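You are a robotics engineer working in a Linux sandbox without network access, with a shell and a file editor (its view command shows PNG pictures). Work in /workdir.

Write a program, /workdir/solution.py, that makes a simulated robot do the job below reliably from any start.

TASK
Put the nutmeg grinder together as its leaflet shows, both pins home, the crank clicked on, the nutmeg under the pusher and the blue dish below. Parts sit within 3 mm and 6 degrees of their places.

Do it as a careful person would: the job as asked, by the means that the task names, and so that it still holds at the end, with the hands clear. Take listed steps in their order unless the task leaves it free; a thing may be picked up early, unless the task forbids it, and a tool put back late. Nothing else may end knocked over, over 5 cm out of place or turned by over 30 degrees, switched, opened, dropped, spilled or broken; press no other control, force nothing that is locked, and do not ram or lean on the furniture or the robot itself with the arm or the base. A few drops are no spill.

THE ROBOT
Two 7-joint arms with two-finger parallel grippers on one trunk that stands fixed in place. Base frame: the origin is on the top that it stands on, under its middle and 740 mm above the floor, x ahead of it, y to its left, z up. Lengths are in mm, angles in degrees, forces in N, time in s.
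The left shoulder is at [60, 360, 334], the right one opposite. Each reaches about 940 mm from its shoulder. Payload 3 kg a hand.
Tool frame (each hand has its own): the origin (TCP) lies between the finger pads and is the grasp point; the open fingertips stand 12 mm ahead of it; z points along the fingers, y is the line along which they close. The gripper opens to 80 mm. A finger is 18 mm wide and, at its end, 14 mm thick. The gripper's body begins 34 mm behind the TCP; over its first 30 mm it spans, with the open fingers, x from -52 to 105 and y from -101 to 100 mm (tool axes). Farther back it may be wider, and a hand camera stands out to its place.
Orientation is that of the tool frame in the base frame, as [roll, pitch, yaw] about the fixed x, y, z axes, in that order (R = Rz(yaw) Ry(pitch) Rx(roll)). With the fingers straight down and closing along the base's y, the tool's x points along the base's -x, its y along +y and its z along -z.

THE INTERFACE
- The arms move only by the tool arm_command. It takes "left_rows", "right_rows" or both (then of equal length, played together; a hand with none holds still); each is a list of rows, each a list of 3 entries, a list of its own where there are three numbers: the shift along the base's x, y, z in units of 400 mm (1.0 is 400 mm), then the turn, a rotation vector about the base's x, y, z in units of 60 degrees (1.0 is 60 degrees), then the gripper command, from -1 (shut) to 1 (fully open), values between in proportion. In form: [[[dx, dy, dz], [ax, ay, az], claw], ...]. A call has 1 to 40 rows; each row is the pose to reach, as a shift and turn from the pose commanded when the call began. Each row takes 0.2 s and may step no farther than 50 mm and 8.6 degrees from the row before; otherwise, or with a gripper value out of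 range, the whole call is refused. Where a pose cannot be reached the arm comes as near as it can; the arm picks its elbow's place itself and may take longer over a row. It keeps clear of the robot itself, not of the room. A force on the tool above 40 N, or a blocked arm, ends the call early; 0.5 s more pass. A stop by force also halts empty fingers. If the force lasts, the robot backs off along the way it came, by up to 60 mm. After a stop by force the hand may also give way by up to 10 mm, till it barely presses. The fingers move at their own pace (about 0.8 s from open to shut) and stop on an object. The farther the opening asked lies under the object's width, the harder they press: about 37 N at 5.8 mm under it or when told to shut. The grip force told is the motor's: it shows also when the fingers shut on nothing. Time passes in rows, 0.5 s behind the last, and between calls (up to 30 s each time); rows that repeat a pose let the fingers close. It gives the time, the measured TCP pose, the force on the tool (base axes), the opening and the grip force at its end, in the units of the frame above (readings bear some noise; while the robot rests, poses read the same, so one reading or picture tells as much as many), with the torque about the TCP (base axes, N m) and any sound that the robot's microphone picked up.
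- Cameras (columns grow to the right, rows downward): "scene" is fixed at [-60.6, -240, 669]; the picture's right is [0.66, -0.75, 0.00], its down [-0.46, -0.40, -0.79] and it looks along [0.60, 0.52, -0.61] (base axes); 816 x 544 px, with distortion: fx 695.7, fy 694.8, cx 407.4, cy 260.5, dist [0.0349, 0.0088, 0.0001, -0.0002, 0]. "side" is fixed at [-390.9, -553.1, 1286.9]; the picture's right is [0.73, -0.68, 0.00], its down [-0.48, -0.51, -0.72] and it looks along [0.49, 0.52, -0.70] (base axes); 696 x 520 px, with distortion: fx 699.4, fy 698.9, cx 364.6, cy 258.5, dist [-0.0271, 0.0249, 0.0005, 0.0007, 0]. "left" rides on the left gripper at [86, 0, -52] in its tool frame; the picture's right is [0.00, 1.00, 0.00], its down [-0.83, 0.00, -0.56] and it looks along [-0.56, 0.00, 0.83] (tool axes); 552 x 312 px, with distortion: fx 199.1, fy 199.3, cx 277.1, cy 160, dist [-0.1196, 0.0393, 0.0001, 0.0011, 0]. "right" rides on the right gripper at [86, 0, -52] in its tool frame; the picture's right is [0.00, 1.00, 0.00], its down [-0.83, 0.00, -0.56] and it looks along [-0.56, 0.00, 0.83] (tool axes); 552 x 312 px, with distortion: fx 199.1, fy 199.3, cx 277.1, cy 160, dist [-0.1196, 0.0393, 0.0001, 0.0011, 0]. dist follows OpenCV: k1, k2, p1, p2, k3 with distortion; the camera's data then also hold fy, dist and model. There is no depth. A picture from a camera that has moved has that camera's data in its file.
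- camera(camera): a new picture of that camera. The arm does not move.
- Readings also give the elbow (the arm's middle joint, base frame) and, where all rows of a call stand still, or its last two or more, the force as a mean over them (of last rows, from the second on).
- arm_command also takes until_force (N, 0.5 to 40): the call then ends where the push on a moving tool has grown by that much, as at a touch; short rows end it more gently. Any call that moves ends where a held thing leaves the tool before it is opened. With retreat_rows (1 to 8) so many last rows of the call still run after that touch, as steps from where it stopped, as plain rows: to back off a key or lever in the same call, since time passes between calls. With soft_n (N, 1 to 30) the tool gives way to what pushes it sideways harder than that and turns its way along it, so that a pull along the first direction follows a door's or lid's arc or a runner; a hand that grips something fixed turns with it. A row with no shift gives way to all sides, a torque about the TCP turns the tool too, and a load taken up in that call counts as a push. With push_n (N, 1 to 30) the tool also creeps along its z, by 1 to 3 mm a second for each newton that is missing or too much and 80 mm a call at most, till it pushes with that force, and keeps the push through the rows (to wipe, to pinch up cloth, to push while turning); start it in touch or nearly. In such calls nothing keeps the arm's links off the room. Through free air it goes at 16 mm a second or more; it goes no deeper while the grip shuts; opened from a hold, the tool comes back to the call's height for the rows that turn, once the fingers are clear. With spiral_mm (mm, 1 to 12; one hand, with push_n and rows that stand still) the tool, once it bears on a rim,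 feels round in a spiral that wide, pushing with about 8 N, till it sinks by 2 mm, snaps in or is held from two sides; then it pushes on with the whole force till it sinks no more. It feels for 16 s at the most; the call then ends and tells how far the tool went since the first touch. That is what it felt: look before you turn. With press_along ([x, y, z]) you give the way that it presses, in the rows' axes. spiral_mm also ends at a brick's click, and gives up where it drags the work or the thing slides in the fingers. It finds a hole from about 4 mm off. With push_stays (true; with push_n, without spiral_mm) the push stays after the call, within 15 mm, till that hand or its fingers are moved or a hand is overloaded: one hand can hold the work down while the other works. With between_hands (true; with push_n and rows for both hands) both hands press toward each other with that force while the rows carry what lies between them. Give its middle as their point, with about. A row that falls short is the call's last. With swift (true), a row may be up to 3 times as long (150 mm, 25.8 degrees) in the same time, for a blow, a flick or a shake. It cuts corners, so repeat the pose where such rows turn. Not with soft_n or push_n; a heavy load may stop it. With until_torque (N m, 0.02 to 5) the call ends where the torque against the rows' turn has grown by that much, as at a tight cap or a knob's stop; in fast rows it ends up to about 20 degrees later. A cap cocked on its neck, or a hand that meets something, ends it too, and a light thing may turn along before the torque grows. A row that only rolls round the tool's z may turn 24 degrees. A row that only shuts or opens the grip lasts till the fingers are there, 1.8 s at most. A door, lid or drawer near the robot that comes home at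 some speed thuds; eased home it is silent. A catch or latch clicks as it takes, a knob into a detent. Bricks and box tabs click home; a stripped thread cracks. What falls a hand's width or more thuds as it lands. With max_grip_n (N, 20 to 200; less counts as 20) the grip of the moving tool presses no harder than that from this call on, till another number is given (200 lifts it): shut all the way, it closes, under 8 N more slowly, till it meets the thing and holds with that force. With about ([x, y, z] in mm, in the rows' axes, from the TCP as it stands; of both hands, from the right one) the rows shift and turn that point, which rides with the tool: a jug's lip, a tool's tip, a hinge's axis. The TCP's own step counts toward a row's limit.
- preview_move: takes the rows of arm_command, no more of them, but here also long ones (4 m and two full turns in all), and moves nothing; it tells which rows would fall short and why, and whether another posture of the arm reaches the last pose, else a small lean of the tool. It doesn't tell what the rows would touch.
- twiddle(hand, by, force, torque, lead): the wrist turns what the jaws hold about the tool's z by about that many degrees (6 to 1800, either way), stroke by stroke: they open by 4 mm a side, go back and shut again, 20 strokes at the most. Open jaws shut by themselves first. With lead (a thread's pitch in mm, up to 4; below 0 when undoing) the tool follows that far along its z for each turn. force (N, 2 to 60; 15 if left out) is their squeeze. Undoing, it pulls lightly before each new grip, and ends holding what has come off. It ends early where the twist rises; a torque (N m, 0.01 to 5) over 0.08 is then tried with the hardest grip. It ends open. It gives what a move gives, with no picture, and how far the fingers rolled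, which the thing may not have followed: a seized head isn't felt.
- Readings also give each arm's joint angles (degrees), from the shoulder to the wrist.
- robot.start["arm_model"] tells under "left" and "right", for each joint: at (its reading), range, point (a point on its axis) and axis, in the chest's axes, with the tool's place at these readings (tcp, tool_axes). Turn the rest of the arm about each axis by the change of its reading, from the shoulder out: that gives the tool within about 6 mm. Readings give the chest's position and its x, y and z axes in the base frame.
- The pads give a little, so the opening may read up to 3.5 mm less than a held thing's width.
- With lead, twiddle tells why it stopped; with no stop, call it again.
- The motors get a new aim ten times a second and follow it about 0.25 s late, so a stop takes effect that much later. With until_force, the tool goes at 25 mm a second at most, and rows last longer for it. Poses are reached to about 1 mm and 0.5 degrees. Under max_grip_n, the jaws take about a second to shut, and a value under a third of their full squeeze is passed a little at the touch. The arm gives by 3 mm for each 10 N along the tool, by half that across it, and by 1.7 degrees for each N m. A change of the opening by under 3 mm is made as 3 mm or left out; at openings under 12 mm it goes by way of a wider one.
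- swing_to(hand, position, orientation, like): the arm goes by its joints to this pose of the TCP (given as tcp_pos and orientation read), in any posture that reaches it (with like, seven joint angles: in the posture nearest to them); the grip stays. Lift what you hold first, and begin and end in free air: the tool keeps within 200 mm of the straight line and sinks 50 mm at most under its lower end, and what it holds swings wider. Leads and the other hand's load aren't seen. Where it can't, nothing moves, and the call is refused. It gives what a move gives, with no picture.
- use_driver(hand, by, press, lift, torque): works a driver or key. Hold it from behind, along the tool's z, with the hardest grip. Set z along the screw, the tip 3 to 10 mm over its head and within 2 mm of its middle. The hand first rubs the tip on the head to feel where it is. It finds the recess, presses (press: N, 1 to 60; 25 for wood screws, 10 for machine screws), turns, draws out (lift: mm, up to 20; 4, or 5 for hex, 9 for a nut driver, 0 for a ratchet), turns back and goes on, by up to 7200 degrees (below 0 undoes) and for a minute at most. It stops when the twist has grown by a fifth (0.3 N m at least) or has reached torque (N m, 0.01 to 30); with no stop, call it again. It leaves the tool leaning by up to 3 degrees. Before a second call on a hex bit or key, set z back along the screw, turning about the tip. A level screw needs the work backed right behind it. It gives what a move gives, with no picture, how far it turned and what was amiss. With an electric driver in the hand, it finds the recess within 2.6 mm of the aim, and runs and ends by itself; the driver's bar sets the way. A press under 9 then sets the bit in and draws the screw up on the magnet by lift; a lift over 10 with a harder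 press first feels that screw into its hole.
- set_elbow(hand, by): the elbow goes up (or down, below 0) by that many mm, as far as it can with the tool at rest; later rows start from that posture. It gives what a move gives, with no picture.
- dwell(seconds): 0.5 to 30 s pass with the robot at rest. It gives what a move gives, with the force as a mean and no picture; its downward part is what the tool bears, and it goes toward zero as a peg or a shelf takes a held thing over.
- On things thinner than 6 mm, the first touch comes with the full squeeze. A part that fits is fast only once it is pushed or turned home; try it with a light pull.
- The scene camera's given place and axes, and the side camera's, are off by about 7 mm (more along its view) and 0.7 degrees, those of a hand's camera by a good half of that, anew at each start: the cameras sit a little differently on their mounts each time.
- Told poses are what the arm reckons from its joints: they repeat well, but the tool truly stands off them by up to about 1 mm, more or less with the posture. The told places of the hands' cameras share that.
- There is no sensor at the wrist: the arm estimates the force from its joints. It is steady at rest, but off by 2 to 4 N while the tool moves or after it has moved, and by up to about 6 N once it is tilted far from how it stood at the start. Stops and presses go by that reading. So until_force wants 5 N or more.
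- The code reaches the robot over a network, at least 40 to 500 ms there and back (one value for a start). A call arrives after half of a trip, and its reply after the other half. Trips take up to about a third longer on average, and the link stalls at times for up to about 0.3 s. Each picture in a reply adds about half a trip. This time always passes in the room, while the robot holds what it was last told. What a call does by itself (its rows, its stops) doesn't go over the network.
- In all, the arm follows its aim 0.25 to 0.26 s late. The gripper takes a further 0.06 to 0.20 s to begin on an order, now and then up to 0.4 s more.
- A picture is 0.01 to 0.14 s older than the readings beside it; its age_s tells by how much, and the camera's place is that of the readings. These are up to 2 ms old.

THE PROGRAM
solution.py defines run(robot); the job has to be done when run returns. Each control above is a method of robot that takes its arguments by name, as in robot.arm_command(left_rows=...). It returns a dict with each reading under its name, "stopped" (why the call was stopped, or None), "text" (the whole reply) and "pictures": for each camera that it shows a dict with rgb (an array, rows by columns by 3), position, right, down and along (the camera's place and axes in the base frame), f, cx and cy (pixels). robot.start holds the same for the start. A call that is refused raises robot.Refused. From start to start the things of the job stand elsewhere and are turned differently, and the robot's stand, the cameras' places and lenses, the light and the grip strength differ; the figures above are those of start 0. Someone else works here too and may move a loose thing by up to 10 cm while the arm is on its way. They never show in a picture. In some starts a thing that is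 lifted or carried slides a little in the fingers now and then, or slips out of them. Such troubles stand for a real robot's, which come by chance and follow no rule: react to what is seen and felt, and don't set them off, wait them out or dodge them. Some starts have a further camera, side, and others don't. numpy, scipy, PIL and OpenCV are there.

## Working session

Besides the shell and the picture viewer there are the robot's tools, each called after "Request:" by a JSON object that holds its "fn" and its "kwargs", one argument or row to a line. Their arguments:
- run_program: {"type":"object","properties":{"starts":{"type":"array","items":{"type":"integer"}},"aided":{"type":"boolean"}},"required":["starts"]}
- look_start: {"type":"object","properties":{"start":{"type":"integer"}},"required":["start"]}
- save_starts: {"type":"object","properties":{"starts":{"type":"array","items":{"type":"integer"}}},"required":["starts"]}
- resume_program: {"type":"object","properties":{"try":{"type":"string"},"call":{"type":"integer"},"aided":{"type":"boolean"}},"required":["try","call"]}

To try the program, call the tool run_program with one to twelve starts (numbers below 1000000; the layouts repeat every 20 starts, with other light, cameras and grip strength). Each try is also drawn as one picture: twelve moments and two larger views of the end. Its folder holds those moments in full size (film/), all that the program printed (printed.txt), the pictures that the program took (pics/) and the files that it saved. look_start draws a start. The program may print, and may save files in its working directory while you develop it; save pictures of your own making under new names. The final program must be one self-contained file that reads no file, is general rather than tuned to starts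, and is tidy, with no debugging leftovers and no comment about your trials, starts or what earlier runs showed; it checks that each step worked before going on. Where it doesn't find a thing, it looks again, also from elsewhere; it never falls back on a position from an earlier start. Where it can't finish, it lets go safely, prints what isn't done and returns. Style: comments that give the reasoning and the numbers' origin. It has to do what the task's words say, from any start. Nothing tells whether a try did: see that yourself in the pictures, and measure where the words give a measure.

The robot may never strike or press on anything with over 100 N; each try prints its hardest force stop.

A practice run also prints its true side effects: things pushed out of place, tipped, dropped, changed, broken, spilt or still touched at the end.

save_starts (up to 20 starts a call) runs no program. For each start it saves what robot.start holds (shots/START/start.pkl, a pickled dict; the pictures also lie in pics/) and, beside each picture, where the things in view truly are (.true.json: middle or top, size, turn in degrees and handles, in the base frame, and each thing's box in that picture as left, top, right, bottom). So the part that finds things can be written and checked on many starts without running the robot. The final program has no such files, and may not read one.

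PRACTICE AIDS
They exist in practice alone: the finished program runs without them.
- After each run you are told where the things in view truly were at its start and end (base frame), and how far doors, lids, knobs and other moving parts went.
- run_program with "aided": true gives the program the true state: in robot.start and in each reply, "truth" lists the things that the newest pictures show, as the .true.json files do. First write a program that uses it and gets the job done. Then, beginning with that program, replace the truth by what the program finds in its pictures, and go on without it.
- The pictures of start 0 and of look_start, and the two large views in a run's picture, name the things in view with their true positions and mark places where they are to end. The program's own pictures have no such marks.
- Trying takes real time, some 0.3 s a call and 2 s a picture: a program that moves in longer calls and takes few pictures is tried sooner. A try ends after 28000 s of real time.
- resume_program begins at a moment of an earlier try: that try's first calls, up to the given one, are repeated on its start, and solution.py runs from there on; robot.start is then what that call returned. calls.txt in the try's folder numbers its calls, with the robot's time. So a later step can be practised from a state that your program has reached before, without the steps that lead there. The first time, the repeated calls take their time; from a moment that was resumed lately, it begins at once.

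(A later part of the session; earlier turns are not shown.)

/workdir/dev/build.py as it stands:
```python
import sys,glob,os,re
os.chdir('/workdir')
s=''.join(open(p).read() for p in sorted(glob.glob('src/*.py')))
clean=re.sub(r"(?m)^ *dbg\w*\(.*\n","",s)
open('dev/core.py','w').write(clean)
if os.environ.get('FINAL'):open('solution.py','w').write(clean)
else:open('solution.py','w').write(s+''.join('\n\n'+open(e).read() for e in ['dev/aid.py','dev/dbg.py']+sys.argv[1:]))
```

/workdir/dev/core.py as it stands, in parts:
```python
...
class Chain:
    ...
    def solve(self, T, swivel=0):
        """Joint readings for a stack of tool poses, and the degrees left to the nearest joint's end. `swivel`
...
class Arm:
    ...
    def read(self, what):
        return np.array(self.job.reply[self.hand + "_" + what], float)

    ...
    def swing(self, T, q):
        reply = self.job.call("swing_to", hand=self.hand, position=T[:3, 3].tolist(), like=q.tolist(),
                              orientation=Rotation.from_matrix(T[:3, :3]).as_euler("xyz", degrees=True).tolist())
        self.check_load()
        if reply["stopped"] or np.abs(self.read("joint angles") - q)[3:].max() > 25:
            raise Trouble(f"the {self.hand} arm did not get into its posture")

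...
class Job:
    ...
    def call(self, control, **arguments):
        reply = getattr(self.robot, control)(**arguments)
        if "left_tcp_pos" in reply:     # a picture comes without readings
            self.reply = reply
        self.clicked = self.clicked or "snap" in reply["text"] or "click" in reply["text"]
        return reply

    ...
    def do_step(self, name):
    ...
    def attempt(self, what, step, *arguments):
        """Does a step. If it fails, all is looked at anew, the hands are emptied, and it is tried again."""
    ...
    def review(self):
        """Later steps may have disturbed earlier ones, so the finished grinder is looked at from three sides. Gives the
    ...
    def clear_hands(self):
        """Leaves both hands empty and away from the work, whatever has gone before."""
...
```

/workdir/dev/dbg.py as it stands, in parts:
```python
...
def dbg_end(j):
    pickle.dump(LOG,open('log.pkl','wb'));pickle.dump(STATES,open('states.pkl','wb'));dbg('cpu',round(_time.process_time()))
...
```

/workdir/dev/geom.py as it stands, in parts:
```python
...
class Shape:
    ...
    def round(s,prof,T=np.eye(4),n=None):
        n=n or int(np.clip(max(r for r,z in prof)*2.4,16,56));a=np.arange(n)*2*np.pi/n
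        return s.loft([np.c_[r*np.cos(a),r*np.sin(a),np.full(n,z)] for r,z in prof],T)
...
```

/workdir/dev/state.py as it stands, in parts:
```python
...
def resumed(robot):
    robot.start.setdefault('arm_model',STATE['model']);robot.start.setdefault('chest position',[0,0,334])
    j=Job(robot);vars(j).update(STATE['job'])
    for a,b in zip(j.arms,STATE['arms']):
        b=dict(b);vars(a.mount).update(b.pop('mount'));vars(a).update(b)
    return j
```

```bash
cd /workdir && cat dev/d.sh; grep -n "review\|TROUBLE\|done " runs/059_start116/dbg.txt | tail -30; tail -5 runs/059_start116/calls.txt; cat dev/dbg.py
```

```text
#!/bin/bash
# dev/d.sh RUN_START [from-pattern] [to-pattern]: short log, or the full one between patterns
f=runs/$(printf %03d $((10#${1%_*})))_start${1#*_}/dbg.txt
if [ -z "$2" ]; then grep -v '^cal\|push \|\[look\|  grinder\|  part\|truth-mine\|^found\|  before\|  grip\|  still\|would fall\|  down\|  stands\|  click False\|   way' $f | awk '!/^  load/ && (!/^  stayed/ || /SLID/)' | sed 's/^\(take [a-z0-9]* [a-z]* [0-9.]* [0-9]*\).*/\1/; s/^\(  peck [0-9]* [A-Za-z]* [-0-9.]*\).*/\1/; s/^  click True \([0-9.]*\).*/  click \1/' | cut -c1-150 | awk '/^  /{printf " |%s",substr($0,2);next}{printf "\n%s",$0}'; echo; else sed -n "/$2/,/${3:-^cpu}/p" $f | grep -v '  push \|would fall' | cut -c1-170; fi
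79:TROUBLE column the column slipped out of the fingers 126
146:done column [1.8 0.1 0.6] 361.0
212:done pin1 [-0.1  0.1  0.8] 448.4
225:TROUBLE housing the housing slipped out of the fingers 259
311:done housing [-1.4  0.3  0.8] 658.5
341:TROUBLE pin2 the pin2 has slid in the fingers 378
455:TROUBLE pin2 the pin2 does not go in 500
572:done pin2 [0.6 1.  0.7] 1092.2
588:TROUBLE drum the drum has slid in the fingers 623
705:done drum [1.  0.1 0.2] 1285.0
785:done crank [1.3 0.5 0.5] 1452.7
798:TROUBLE chute the chute slipped out of the fingers 825
870:done chute [0.8 0.3 0.4] 1581.1
932:done nutmeg [2.2 2.1 0.3] 1668.0
986:done pusher [1.2 0.5 1.4] 1729.9
1032:done dish [-0.1  0.6  0.3] 1782.6
1044:  review pin1 0.48 [3.1 0.8 1.8]
1053:  review pin2 0.46 [-0.3  0.4  2.7]
1062:  review drum 0.63 [0.6 0.6 1.1]
1071:  review crank 0.59 [-0.1  1.3  2.4]
1080:  review chute 0.61 [0.6 0.2 0.6]
1089:  review pusher 0.5 [-0.2  1.   2.1]
1098:  review dish 0.52 [-0.6  0.3  1.1]
1108:TROUBLE pin1 no hand has room to push the pin1 home 1023
1133:TROUBLE pin1 no hand has room to push the pin1 home 1046
1158:TROUBLE pin1 no hand has room to push the pin1 home 1068
1183:TROUBLE pin1 no hand has room to push the pin1 home 1090
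1208:TROUBLE pin1 no hand has room to push the pin1 home 1112
1233:TROUBLE pin1 no hand has room to push the pin1 home 1135
1135 2068.2 s camera
1136 2074.0 s arm_command
1137 2078.5 s arm_command
1138 2083.2 s arm_command
1139 2086.5 s arm_command
import pickle,time as _time,traceback as _tb,copy as _copy
STATES={}
LOG=[];TRUTH={};LAST=[''];OUT=[None]
def dbg(*a):
    if OUT[0] is None:OUT[0]=open('dbg.txt','w')
    print(*a,flush=True,file=OUT[0])
    if not str(a[0]).startswith(' '):LAST[0]=' '.join(map(str,a[:2]))
def dbg_call(j,control,args,r):
    j.calls=getattr(j,'calls',0)+1
    STATES[j.calls]=_copy.deepcopy(dict(job={k:v for k,v in vars(j).items() if k not in('robot','reply','arms','left','right')},
        arms=[{k:(vars(v) if k=='mount' else v) for k,v in vars(a).items() if k not in('job','robot','chain','other')} for a in j.arms],q=[a.read('joint angles') for a in j.arms]))
    if r.get('stopped') and 'until_force' not in args:dbg('   stop:',control,r['stopped'])
    for l in r['text'].split('\n'):
        if 'heard' in l or 'short' in l:dbg('   #',j.calls,l[:200])
def dbg_look(a,r):
    TRUTH['now']=r.get('truth')
    p=r['pictures'][a.hand];LOG.append((f"{getattr(a.job,'calls',0)} {LAST[0]}",{k:p[k] for k in('position','right','down','along','f','fy','cx','cy','dist','rgb')},a.T,a.width,dict(a.job.places),a.load,a.grip,a.mount.fix.copy()));dbg(f'  [look {len(LOG)-1} call {a.job.calls} t {a.job.reply["time"]:.0f}]')
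def dbg_truth(j):
    dbg('found',{n:(T[:2,3].round().tolist(),round(yaw_of(T))) for n,T in j.places.items()})
def dbg_end(j):
    pickle.dump(LOG,open('log.pkl','wb'));pickle.dump(STATES,open('states.pkl','wb'));dbg('cpu',round(_time.process_time()))
MID={'pin':(0,0,13.5),'column':(0,0,40),'housing':(-2,0,46.5),'drum':(0,0,44),'chute':(0,0,21),'nutmeg':(0,0,11),'pusher':(0,0,30),'dish':(0,0,12),'base':(0,0,20),'crank':(28,0,-2)}
def true_mid(name,near):
    key={'drum':'grating','base':'iron'}.get(kind(name),kind(name))
    c=[np.array(t['centre'],float) for t in (TRUTH.get('now') or []) if key in t['name']]
    return min(c,key=lambda p:np.linalg.norm(p-near)) if c else None
def dbg_held(a):
    mine=apply(a.T@a.grip,MID[kind(a.load)]);t=true_mid(a.load,mine)
    if t is not None:dbg('     truth-mine',(t-mine).round(1),'truth in tool',apply(inv(a.T),t).round(1))
def dbg_seen(j,name):
    mine=apply(j.places[name],MID[kind(name)]);t=true_mid(name,mine)
    if t is not None:dbg('     truth-mine',name,(t-mine).round(1))

_run=run;_J=[];_init=Job.__init__
def _init2(self,robot):_init(self,robot);_J.append(self)
Job.__init__=_init2
def run(robot):
    try:_run(robot)
    except Exception:dbg_end(_J[0]);raise
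def dbg_true(name,near):
    key={'drum':'grating','base':'iron'}.get(kind(name),kind(name))
    for t in TRUTH.get('now') or []:
        if key in t['name']:dbg('  TRUE',name,t['centre'],'yaw',t['yaw'],'tilt',t.get('tilt'),t.get('foot_top_z'))
```

```bash
cd /workdir && sed -n 1030,1110p runs/059_start116/dbg.txt | grep -n "look\|review\|TROUBLE"; dev/d.sh 059_120 | tail -12 | cut -c1-600; cat dev/aid.py | head -30
```

```text
4:  [look 199 call 1016 t 1800]
5:  [look 200 call 1019 t 1806]
6:  [look 201 call 1022 t 1810]
15:  review pin1 0.48 [3.1 0.8 1.8]
24:  review pin2 0.46 [-0.3  0.4  2.7]
33:  review drum 0.63 [0.6 0.6 1.1]
42:  review crank 0.59 [-0.1  1.3  2.4]
51:  review chute 0.61 [0.6 0.2 0.6]
60:  review pusher 0.5 [-0.2  1.   2.1]
69:  review dish 0.52 [-0.6  0.3  1.1]
70:  [look 202 call 1023 t 1810]
79:TROUBLE pin1 no hand has room to push the pin1 home 1023
80:  [look 203 call 1028 t 1832]
81:  [look 204 call 1030 t 1837]
locate drum [(0.21, [239.0, 181.0, 32.0]), (0.21, [239.0, 179.0, 32.0]), (0.21, [239.0, 179.0, 32.0]), (0.2, [239.0, 180.0, 34.0])] | close [413. 341.  24.] 3 None | TRUE drum [433.0, 352.0, 123.0] yaw 0.0 tilt 81 [92.0, 155.0] | seen drum 0.0 [0. 0. 0.] 1314.1 | seen drum 0.11 [0.4 1.  0.3] 1323.3 | seen drum 0.13 [0.1 0.7 0.1] 1326.3 | seen drum 0.12 [0.1 0.3 0.2] 1330.9
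locate drum [(0.16, [239.0, 180.0, 36.0]), (0.16, [239.0, 182.0, 37.0]), (0.16, [239.0, 183.0, 37.0]), (0.16, [249.0, 185.0, 49.0])] | close [413. 341.  24.] 3 None | TRUE drum [433.0, 352.0, 123.0] yaw 0.0 tilt 81 [92.0, 155.0] | seen drum 0.46 [17.   0.6  0.7] 1438.8 | seen drum 0.26 [0.2 0.5 0.4] 1451.4 | seen drum 0.19 [-0.1  0.5  0.4] 1454.3 | seen drum 0.09 [-0.2  0.5  0.3] 1459.6
TROUBLE drum not found: drum 691
locate drum [(0.21, [241.0, 181.0, 39.0]), (0.19, [241.0, 178.0, 34.0])] | close [413. 341.  24.] 3 None | TRUE drum [433.0, 352.0, 123.0] yaw 0.0 tilt 81 [92.0, 155.0] | seen drum 0.0 [-0.  0.  0.] 1511.5 | seen drum 0.11 [0.1 1.4 0.3] 1519.1 | seen drum 0.13 [-0.4  1.   0.1] 1522.0 | seen drum 0.12 [-0.5  0.6  0.1] 1527.5
locate drum [(0.21, [609.0, 295.0, 24.0]), (0.21, [608.0, 294.0, 25.0]), (0.21, [609.0, 294.0, 26.0]), (0.2, [609.0, 295.0, 24.0])] | close [413. 341.  24.] 3 None | TRUE drum [433.0, 352.0, 123.0] yaw 0.0 tilt 81 [92.0, 155.0] | seen drum 0.35 [17.4  1.1  0.6] 1597.5 | seen drum 0.2 [-0.   0.1  0.6] 1608.2 | seen drum 0.13 [-0.1  0.2  0. ] 1611.2 | seen drum 0.12 [-0.1  0.2  0. ] 1616.6
locate drum [(0.17, [701.0, 297.0, 23.0]), (0.16, [239.0, 180.0, 34.0]), (0.16, [239.0, 181.0, 32.0]), (0.15, [701.0, 297.0, 24.0])] | close [413. 341.  24.] 3 None | TRUE drum [433.0, 352.0, 123.0] yaw 0.0 tilt 81 [92.0, 155.0] | seen drum 0.39 [18.6  1.1  1.2] 1691.4 | seen drum 0.25 [-0.2  0.3  0.3] 1699.2 | seen drum 0.09 [-0.2  0.3  0.3] 1703.0 | seen drum 0.07 [-0.2  0.2  0.2] 1708.3
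TROUBLE drum not found: drum 786
locate drum [(0.24, [239.0, 181.0, 34.0])] | close [413. 341.  24.] 3 None | TRUE drum [433.0, 352.0, 123.0] yaw 0.0 tilt 81 [92.0, 155.0] | seen drum 0.39 [15.3  2.   0.6] 1762.7 | seen drum 0.25 [-0.5  0.5  0.2] 1771.5 | seen drum 0.11 [-0.6  0.6  0.3] 1774.6 | seen drum 0.11 [-0.7  0.4  0.2] 1780.0
locate drum [(0.21, [239.0, 182.0, 36.0]), (0.2, [238.0, 181.0, 36.0]), (0.19, [239.0, 183.0, 36.0]), (0.19, [239.0, 181.0, 34.0])] | close [413. 341.  24.] 3 None | TRUE drum [433.0, 352.0, 123.0] yaw 0.0 tilt 81 [92.0, 155.0] | seen drum 0.0 [0. 0. 0.] 1850.1 | seen drum 0.09 [0.5 0.9 0.2] 1858.9 | seen drum 0.12 [0.  0.5 0.1] 1861.9 | seen drum 0.11 [0.  0.2 0.1] 1867.8
locate drum [(0.17, [252.0, 188.0, 48.0]), (0.16, [238.0, 181.0, 34.0]), (0.16, [253.0, 185.0, 48.0]), (0.16, [252.0, 187.0, 49.0])] | close [413. 341.  24.] 3 None | TRUE drum [433.0, 352.0, 123.0] yaw 0.0 tilt 81 [92.0, 155.0] | seen drum 0.49 [17.2  0.3  1. ] 1975.4 | seen drum 0.23 [0.1 0.5 0.3] 1986.3 | seen drum 0.09 [-0.1  0.5  0.3] 1989.4 | seen drum 0.12 [-0.2  0.4  0.2] 1993.7
TROUBLE drum not found: drum 895
cpu 539
def truth_places(things):
    out={};pins=[]
    for t in things:
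        c=np.array(t['centre']);n=t['name'];y=t['yaw']
        if 'pin' in n:pins.append(TR(*c)@RZ(y)@RX(-90)@TR(0,0,-13.5))
        elif 'grating' in n:out['drum']=TR(*c)@RZ(y-20)@RY(90)@TR(0,0,-44)
        elif 'crank' in n:out['crank']=TR(*c)@RZ(y+180)@RX(90)@TR(-28,0,2)
        elif 'leaflet' in n:out['leaflet']=TR(c[0],c[1],0)@RZ(y)@TR(0,-96.5,0)
        else:
            for k in('base','column','housing','chute','pusher','dish','nutmeg','rest'):
                if k in n:out[k]=TR(c[0],c[1],0)@RZ(y)
    for k,T in zip(('pin1','pin2'),sorted(pins,key=lambda T:T[0,3])):out[k]=T
    return out
def fmt(T):
    return f"{np.round(T[:3,3],1).tolist()} {np.round(Rotation.from_matrix(T[:3,:3]).as_euler('xyz',degrees=True),1).tolist()}"
def overlay(v,things,z=2):
    im=cv2.resize(v.rgb[:,:,::-1],None,fx=z,fy=z,interpolation=cv2.INTER_CUBIC)
    for i,(sh,T) in enumerate(things):
        P,uv,n=v.outline(sh,T,[t for j,t in enumerate(things) if j!=i],True)
        for u in (uv+.5)*z-.5:cv2.circle(im,(int(round(u[0])),int(round(u[1]))),1 if z>1 else 0,(0,255,0),-1)
    return im
```

```bash
cd /workdir && python3 dev/res.py 059_116 1022 && cat > dev/e.py <<'E'
def run(robot):
    j=resumed(robot)
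    j.clicked=False
    for a in j.arms: a.parked=a.chain.solve(a.parking)[0][0]
    try:
        j.tries=0
        j.do_step("pin1")
        print("clicked",j.clicked)
        print(j.review())
    except Trouble as t: print("T",t)
    j.clear_hands()
    print([ (a.read("joint angles")-a.parked).round() for a in j.arms])
    a=j.right
    print(j.call("swing_to", hand=a.hand, position=a.parking[:3, 3].tolist(), like=a.parked.tolist(),orientation=Rotation.from_matrix(a.parking[:3, :3]).as_euler("xyz", degrees=True).tolist())["text"][:600])
    j.call("set_elbow",hand="right",by=-60)
    print((a.read("joint angles")-a.parked).round())
    a.swing(a.parking,a.parked)
    print((a.read("joint angles")-a.parked).round())
    print(j.call("camera",camera="left")["text"][:500])
    dbg_end(j)
E
python3 dev/build.py dev/state.py dev/e.py; grep -n "push_home\|pushed\|seen drum\|take drum\|look" runs/059_start120/dbg.txt | sed -n '/take drum/,$p' | head -40
```

```text
313:take drum left 8.0 19 [530.1, 189.6, 40.0] [-180.0, -35.0, -169.4] -> [447.0, 351.7, 126.3] [-179.4, -34.8, 179.5]
314:  [look 57 call 297 t 502]
317:  [look 58 call 305 t 513]
320:  [look 59 call 307 t 515]
324:  [look 60 call 309 t 520]
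332:  [look 61 call 312 t 523]
340:  [look 62 call 315 t 526]
348:  [look 63 call 318 t 530]
357:  [look 64 call 327 t 547]
365:  seen drum 0.69 [18.7  0.   0.3] 547.0
404:  pushed left 8.4 7.8 from 20.7
405:  [look 65 call 375 t 619]
413:  seen drum 0.19 [-0.  0.  0.] 618.8
414:  [look 66 call 379 t 629]
423:  seen drum 0.06 [0.1 1.  0.1] 628.6
424:  [look 67 call 381 t 632]
433:  seen drum 0.09 [-0.3  1.3  0.2] 632.2
434:  [look 68 call 383 t 636]
443:  seen drum 0.09 [-0.2  1.   0.3] 636.4
445:  [look 69 call 387 t 647]
446:  [look 70 call 389 t 651]
447:  [look 71 call 392 t 656]
448:  [look 72 call 395 t 660]
449:  [look 73 call 397 t 663]
450:  [look 74 call 400 t 670]
459:  [look 75 call 402 t 678]
460:  [look 76 call 405 t 683]
461:  [look 77 call 407 t 686]
464:  [look 78 call 408 t 686]
472:  seen drum 0.39 [15.9  1.8  0.9] 686.1
473:  [look 79 call 411 t 695]
482:  seen drum 0.24 [-0.7  0.6  0.3] 694.9
483:  [look 80 call 413 t 698]
492:  seen drum 0.08 [-0.7  0.7  0.3] 698.0
493:  [look 81 call 416 t 704]
502:  seen drum 0.11 [-0.8  0.6  0.2] 703.5
503:  [look 82 call 419 t 713]
504:  [look 83 call 421 t 717]
505:  [look 84 call 424 t 722]
506:  [look 85 call 426 t 724]
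```

Request:
{"fn": "resume_program", "kwargs": {
  "try": "059_start116",
  "call": 1022,
  "aided": true
}}

```text
start 116: the program ran to its end; ended at 1912 s after 49 calls; force stops 0; side effects: none; picture: runs/060_start116/film.png
truly, at the start (base frame, mm): iron grinder base middle [393.0, 338.0, 20.0], turned 158.0 degrees; square column middle [198.0, 105.0, 40.0], turned 153.0 degrees; lock pin middle [362.0, 136.0, 19.0], turned 1.0 degrees; grinder housing middle [232.0, 323.0, 47.0], turned -10.0 degrees; lock pin middle [412.0, 136.0, 19.0], turned 1.0 degrees; grating drum middle [487.0, 152.0, 39.0], turned -159.0 degrees; feed chute middle [626.0, 443.0, 21.0], turned -45.0 degrees; round nutmeg middle [208.0, 186.0, 11.0], turned -93.0 degrees; wooden pusher middle [653.0, 284.0, 30.0], turned -4.0 degrees; blue catch dish middle [551.0, 316.0, 12.0], turned -14.0 degrees; red grinder crank middle [259.0, 175.0, 14.0], turned -90.0 degrees; grinder leaflet middle [400.0, 584.0, 133.0], turned 0.0 degrees; drum rest middle [427.0, 151.0, 11.0], turned 1.0 degrees
truly, at the end (base frame, mm): iron grinder base middle [393.0, 338.0, 20.0], turned 0.0 degrees; square column middle [359.0, 338.0, 56.0], turned 180.0 degrees; lock pin middle [359.0, 328.0, 83.0], turned -1.0 degrees; grinder housing middle [358.0, 337.0, 119.0], turned 0.0 degrees; lock pin middle [359.0, 329.0, 29.0], turned 0.0 degrees; grating drum middle [358.0, 337.0, 124.0], turned 90.0 degrees; feed chute middle [359.0, 338.0, 175.0], turned -1.0 degrees; round nutmeg middle [360.0, 341.0, 157.0], turned -94.0 degrees; wooden pusher middle [360.0, 337.0, 197.0], turned -91.0 degrees; blue catch dish middle [426.0, 337.0, 23.0], turned -105.0 degrees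; red grinder crank middle [306.0, 338.0, 96.0], turned -78.0 degrees
clicked False
[]
[array([ 0., -0., -0.,  0., -0., -0., -0.]), array([ 10.,  -0., -10.,  -0.,  -4.,   0.,   3.])]
time: 1906.3
left_tcp_pos: [600.1, 400.4, 640.3]
left_orientation: [-139.7, 0.2, -90.2]
left_ft_force: [1.5, 1.3, -1.2]
left_moment: [-0.01, -0.19, 0.09]
left_width: 80.0
left_gripper_force: 0.1
left_joint angles: [-4.7, -22.2, -0.3, 111.9, 4.1, 50.1, 83.3]
left_elbow: [17.0, 357.1, 658.0]
right_tcp_pos: [460.6, -259.9, 320.4]
right_orientation: [179.9, -0.1, -179.8]
right_ft_force: [-0.2, -1.0, -1.6]
right_moment: [0.21, 0.14, -0.09]
right_width: 30.0
right_gripper_force: 0.0
right_joint angles: [15.2, -22.7, -1.2, 144.1, -0.4, 58.7, 14.2]
right_elbow: [15.9, -374.1, 657.0]
chest position: [-
[ 63. -20. -56.  -2. -37.  11.  30.]
[-0. -0.  0.  0.  0. -0. -0.]
taken
```

```bash
cd /workdir && cat runs/060_start116/dbg.txt | grep -v "  part\|truth-mine\|grinder" | head -70; sed -n 357,445p runs/059_start120/dbg.txt | grep "push\|truth-mine drum\|part drum"
```

```text
  [look 0 call 1023 t 1811]
  seen pin1 0.52 [3.3 0.7 1.9] 1810.7
  push -10.5 0.0
  push -8.9 -0.1
  push -7.7 -0.3
  push -6.7 -0.4
  push -5.7 0.2
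  push -5.0 0.6
  push -3.9 0.3
  push -2.8 -0.4
  push -1.6 -0.1
  push -0.8 -0.8
  push 0.2 -0.7
  push 0.6 0.4
  push 0.8 2.8
  push 1.3 5.1
  push 1.5 6.9
  pushed left 1.5 6.9 from 5.3
  [look 1 call 1048 t 1853]
  seen pin1 0.39 [0.5 0.2 1. ] 1852.9
done pin1 [0.5 0.2 1. ] 1852.9
  [look 2 call 1056 t 1871]
  [look 3 call 1059 t 1877]
  [look 4 call 1061 t 1880]
  review pin1 0.48 [0.5 0.3 1.7]
  review pin2 0.5 [-0.3  1.   2.8]
  review drum 0.69 [0.5 0.9 1.3]
  review crank 0.63 [-0.1  1.4  2.1]
  review chute 0.67 [0.6 0.2 1.1]
  review pusher 0.58 [-0.8  1.5  2.8]
  review dish 0.49 [-0.8  0.3  2. ]
   swing [ -5. -22.  -0. 112.   4.  51.  83.] [ 0. -0. -0.  0. -0. -0. -0.] [0.3 0.4] 1904.8
   swing [ 14. -23.   0. 144.   0.  59.  14.] [-0. -0.  0.  0.  0. -0. -0.] [0.5 0.1] 1911.7
cpu 12
  part drum [-0.3 -0.1 -0.   0.   0.3 -0.1] 0.69 98 1.0
     truth-mine drum [ 1.2  0.2 -1.2]
  push -25.5 0.0
  push -24.5 0.1
  push -23.7 0.4
  push -23.1 -0.4
  push -21.6 -0.5
  push -20.9 -0.2
  push -19.5 -2.4
  push -18.7 -1.5
  push -17.3 -1.4
  push -16.7 -0.5
  push -16.0 -0.6
  push -14.8 -0.9
  push -13.3 -0.3
  push -12.5 -0.8
  push -11.1 -0.4
  push -11.0 -0.4
  push -9.8 0.2
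  push -8.5 0.7
  push -7.7 0.1
  push -6.9 0.3
  push -6.0 -0.2
  push -4.8 0.2
  push -3.5 -0.3
  push -2.5 0.2
  push -2.0 0.0
  push -1.1 -0.9
  push 0.3 -0.3
  push 1.6 -0.6
  push 2.2 -0.4
  push 2.8 0.7
  push 4.1 1.4
  push 4.2 1.4
  push 6.1 1.5
  push 6.9 2.9
  push 7.1 4.7
  push 7.4 6.0
  push 8.0 5.8
  push 8.4 7.8
  pushed left 8.4 7.8 from 20.7
  part drum [-0.2  0.2 -0.6  0.   1.5  0.1] 0.39 69 0.0
     truth-mine drum [32.   0.2 -2. ]
  part drum [ 1.3 -0.9  0.6  0.  -1.3 -0.6] 0.26 225 0.0
     truth-mine drum [31.5 -0.5 -2. ]
  part drum [ 1.3 -1.3  0.7  0.  -0.7 -0.6] 0.29 353 0.0
     truth-mine drum [32.  -1.1 -2. ]
  part drum [ 0.8 -0.7  0.4  0.  -0.5 -0.6] 0.29 463 0.0
     truth-mine drum [32.1 -0.8 -2. ]
```

```bash
cd /workdir && python3 dev/res.py 059_120 374 && cat > dev/e.py <<'E'
def run(robot):
    j=resumed(robot)
    j.clicked=False
    for a in j.arms: a.parked=a.chain.solve(a.parking)[0][0]
    try:
        j.tries=0
        j.attempt("drum",j.do_step,"drum")
        j.attempt("crank",j.do_step,"crank")
    except Trouble as t: print("T",t)
    j.clear_hands()
    dbg_end(j)
E
python3 dev/build.py dev/state.py dev/e.py; sed -n 370,378p runs/059_start120/calls.txt; cat /tmp/t9a.txt /tmp/t9b.txt
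```

```text
370 611.1 s arm_command
371 612.5 s arm_command
372 613.9 s arm_command
373 615.2 s arm_command
374 618.8 s arm_command
375 619.1 s camera
376 623.4 s arm_command
377 627.0 s arm_command
378 628.6 s arm_command
0 53s base [438. 352.] 0 [base: column 8/t30 [515. 438.] 4s] -> [418. 332.] -15 8/t15 colu 8/t20 pin1 6/t50 hous 8/t40 pin2 6/t55/s8 drum 8/t35 cran R8/t21 chut 8/t10 nutm R1/t15 push 3/t10 dish 1/t30
1 46s base [433. 438.] -90 [base: housing 3/t50 [220. 266.] 2s] -> [413. 438.] -2 2/t10 colu 8/t65 pin1 6/t50 hous 6/t60 pin2 6/t55/s8 drum 8/t35 cran R6/t60 chut 8/t10 nutm 4/t10 push 7/t5 dish 1/t30
2 13s base [365. 346.] 139 -> [385. 326.] 0 6/t20 colu 8/t60 pin1 6/t50 hous 7/t55 pin2 6/t55/s8 drum 8/t35 cran R2/t23 chut 8/t15 nutm R8/t0 push 5/t10 dish 1/t30
3 18s base [380. 453.] 88 -> [420. 493.] 4 8/t20 colu 7/t40 pin1 6/t50 hous 2/t45 pin2 6/t55/s8 drum 8/t35 cran R6/t60 chut 8/t5 nutm 8/t0 push 8/t0 dish 1/t30
4 2s base [396. 313.] -4 colu 8/t40 pin1 6/t50 hous R8/t25 pin2 6/t55/s8 drum 8/t35 cran R3/t23 chut 8/t15 nutm R8/t0 push 5/t5 dish 1/t30
5 2s base [465. 355.] 2 colu R1/t25 pin1 4/t40 hous 8/t30 pin2 6/t55/s8 drum 8/t35 cran R8/t21 chut 8/t45 nutm R7/t5 push 8/t0 dish 1/t30
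6 74s base [380. 332.] 173 -> [420. 312.] 13 8/t15 colu 8/t55 pin1 5/t45 hous R8/t35 pin2 6/t55/s8 drum 8/t35 cran R7/t27 chut 0/t20 nutm R8/t0 push 7/t5 dish 1/t30
7 1s base [425. 376.] -10 [pin1: chute 4/t10 [495. 264.] 2s] colu 8/t40 pin1 3/t40 hous 8/t55 pin2 6/t55/s8 drum 8/t35 cran R8/t20 chut 7/t5 nutm R5/t5 push 7/t5 dish 1/t30
8 58s base [445. 473.] -7 [column: housing 8/t60 [551. 350.] 1s] [crank: crank 2/t30 [366. 342.] 4s] colu 8/t60 pin1 4/t40 hous 8/t10 pin2 6/t55/s8 drum 8/t35 cran R4/t60 chut 8/t5 nutm 4/t10 push 7/t5 dish 1/t30
9 1s base [433. 300.] -170 -> [433. 300.] 5 5/t10 colu 8/t30 pin1 4/t40 hous 5/t50 pin2 4/t55 drum 8/t35 cran R8/t6 chut 8/t5 nutm 8/t0 push 8/t0 dish 1/t30
10 2s base [446. 387.] -10 [housing: housing 5/t50 [644. 270.] 2s] colu 8/t30 pin1 6/t50 hous 8/t10 pin2 6/t55/s8 drum 4/t15 cran R7/t43 chut 8/t5 nutm 8/t0 push 8/t0 dish 1/t30
11 2s base [369. 245.] -25 colu 8/t40 pin1 4/t40 hous 4/t45 pin2 6/t55/s8 drum 8/t35 cran R8/t20 chut 8/t15 nutm R8/t0 push 5/t10 dish 1/t30
12 2s base [445. 381.] -1 colu 8/t10 pin1 2/t35 hous 4/t40 pin2 2/t55 drum 8/t35 cran R8/t21 chut 8/t5 nutm 8/t0 push 8/t0 dish 1/t30
13 95s base [368. 352.] -175 -> [388. 352.] 2 6/t20 [housing: None NONE None 1s] colu 8/t50 pin1 6/t50 hous 0/t35! pin2 6/t55/s8 drum 8/t35 cran R6/t60 chut 8/t15 nutm R8/t0 push 5/t10 dish 1/t30
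14 42s base [474. 355.] -151 -> [454. 355.] -1 8/t15 colu 8/t45 pin1 3/t40 hous 8/t45 pin2 6/t55/s8 drum 8/t35 cran R8/t23 chut 8/t5 nutm 1/t15 push 8/t0 dish 1/t30
15 10s base [445. 350.] 2 -> [405. 350.] 0 8/t20 colu 5/t30 pin1 3/t40 hous R8/t25 pin2 6/t55/s8 drum 4/t15 cran R6/t21 chut 8/t50 nutm R4/t10 push 6/t5 dish 1/t30
16 2s base [393. 338.] 158 [base: housing 3/t40 [504. 414.] 2s] -> [393. 338.] 0 6/t20 colu 8/t20 pin1 6/t50 hous 8/t15 pin2 6/t55/s8 drum 8/t35 cran R5/t40 chut 8/t15 nutm R8/t0 push 5/t10 dish 1/t30
17 2s base [435. 277.] -177 -> [435. 277.] 1 8/t15 colu R8/t10 pin1 5/t45 hous R8/t10 pin2 4/t55 drum 8/t35 cran R8/t12 chut 8/t5 nutm 8/t0 push 8/t0 dish 1/t30
18 44s base [346. 347.] 81 -> [346. 347.] 15 R8/t5 [housing: None NONE None 0s] [housing: None NONE None 0s] [housing: housing 1/t0 [491. 280.] 5s] colu 8/t45 pin1 6/t50 hous 8/t30 pin2 6/t55/s8 drum 8/t35 cran R6/t60 chut 8/t25 nutm 2/t15 push 8/t20 dish 1/t30
19 40s base [466. 372.] 171 -> [466. 412.] 0 8/t15 [housing: housing 3/t45 [641. 210.] 2s] colu 8/t45 pin1 4/t40 hous 8/t10 pin2 6/t55/s8 drum 8/t35 cran R8/t40 chut 8/t5 nutm 8/t0 push 8/t0 dish 1/t30
```

Request:
{"fn": "resume_program", "kwargs": {
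  "try": "059_start120",
  "call": 374,
  "aided": true
}}

```text
start 120: the program ran to its end; ended at 903 s after 169 calls; force stops 0; side effects: none; picture: runs/061_start120/film.png
truly, at the start (base frame, mm): iron grinder base middle [438.0, 352.0, 20.0], turned 0.0 degrees; square column middle [305.0, 348.0, 40.0], turned 3.0 degrees; lock pin middle [385.0, 147.0, 19.0], turned 11.0 degrees; grinder housing middle [184.0, 179.0, 47.0], turned -108.0 degrees; lock pin middle [434.0, 157.0, 19.0], turned 11.0 degrees; grating drum middle [505.0, 185.0, 39.0], turned -149.0 degrees; feed chute middle [656.0, 302.0, 21.0], turned 90.0 degrees; round nutmeg middle [228.0, 291.0, 11.0], turned 177.0 degrees; wooden pusher middle [355.0, 443.0, 30.0], turned 177.0 degrees; blue catch dish middle [568.0, 309.0, 12.0], turned -136.0 degrees; red grinder crank middle [265.0, 178.0, 14.0], turned -90.0 degrees; drum rest middle [446.0, 174.0, 11.0], turned 11.0 degrees; grinder leaflet middle [452.0, 581.0, 133.0], turned 0.0 degrees
truly, at the end (base frame, mm): iron grinder base middle [438.0, 352.0, 20.0], turned 0.0 degrees; square column middle [404.0, 352.0, 56.0], turned 0.0 degrees; lock pin middle [404.0, 343.0, 29.0], turned 0.0 degrees; grinder housing middle [402.0, 352.0, 119.0], turned 0.0 degrees; lock pin middle [404.0, 343.0, 83.0], turned 1.0 degrees; grating drum middle [402.0, 352.0, 124.0], turned 90.0 degrees; feed chute middle [656.0, 302.0, 21.0], turned 90.0 degrees; round nutmeg middle [228.0, 291.0, 11.0], turned 177.0 degrees; wooden pusher middle [355.0, 443.0, 30.0], turned 177.0 degrees; blue catch dish middle [568.0, 309.0, 12.0], turned -136.0 degrees; red grinder crank middle [351.0, 353.0, 96.0], turned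 -76.0 degrees
```

```bash
cd /workdir && mkdir -p bak/src_061 && cp src/*.py bak/src_061/ && python3 dev/build.py && dev/d.sh 061_120 | cut -c1-400
```

```text
 | seen drum 0.53 [34.3  3.1 10.7] 618.8 | pushed left -21.6 6.6 from 35.7 | seen drum 0.59 [24.4  0.8  6.5] 659.1 | seen drum 0.6 [23.4  1.3  4.3] 669.4 | pushed left 8.3 5.8 from 25.3 | seen drum 0.55 [-0.5  0.9  2.1] 748.9
done drum [-0.5  0.9  2.1] 748.9 |  swing [ -5. -22.  -0. 112.   4.  50.  83.] [ 0. -0.  0.  0.  0. -0. -0.] [0.6 0.1] 766.1
take crank right 8.0 0 | peck 0 False 0.4 |  # 520 heard: snap | click 11.2 | seen crank 0.0 [-0.  0.  0.] 871.2 |  swing [ 14. -23.   0. 144.   0.  58.  14.] [-0. -0.  0.  0.  0.  0. -0.] [0.7 0.1] 885.2 | seen crank 0.5 [-0.   0.5  0.8] 893.5 | plumb 0.3 False
done crank [-0.   0.5  0.8] 893.5
cpu 8
```

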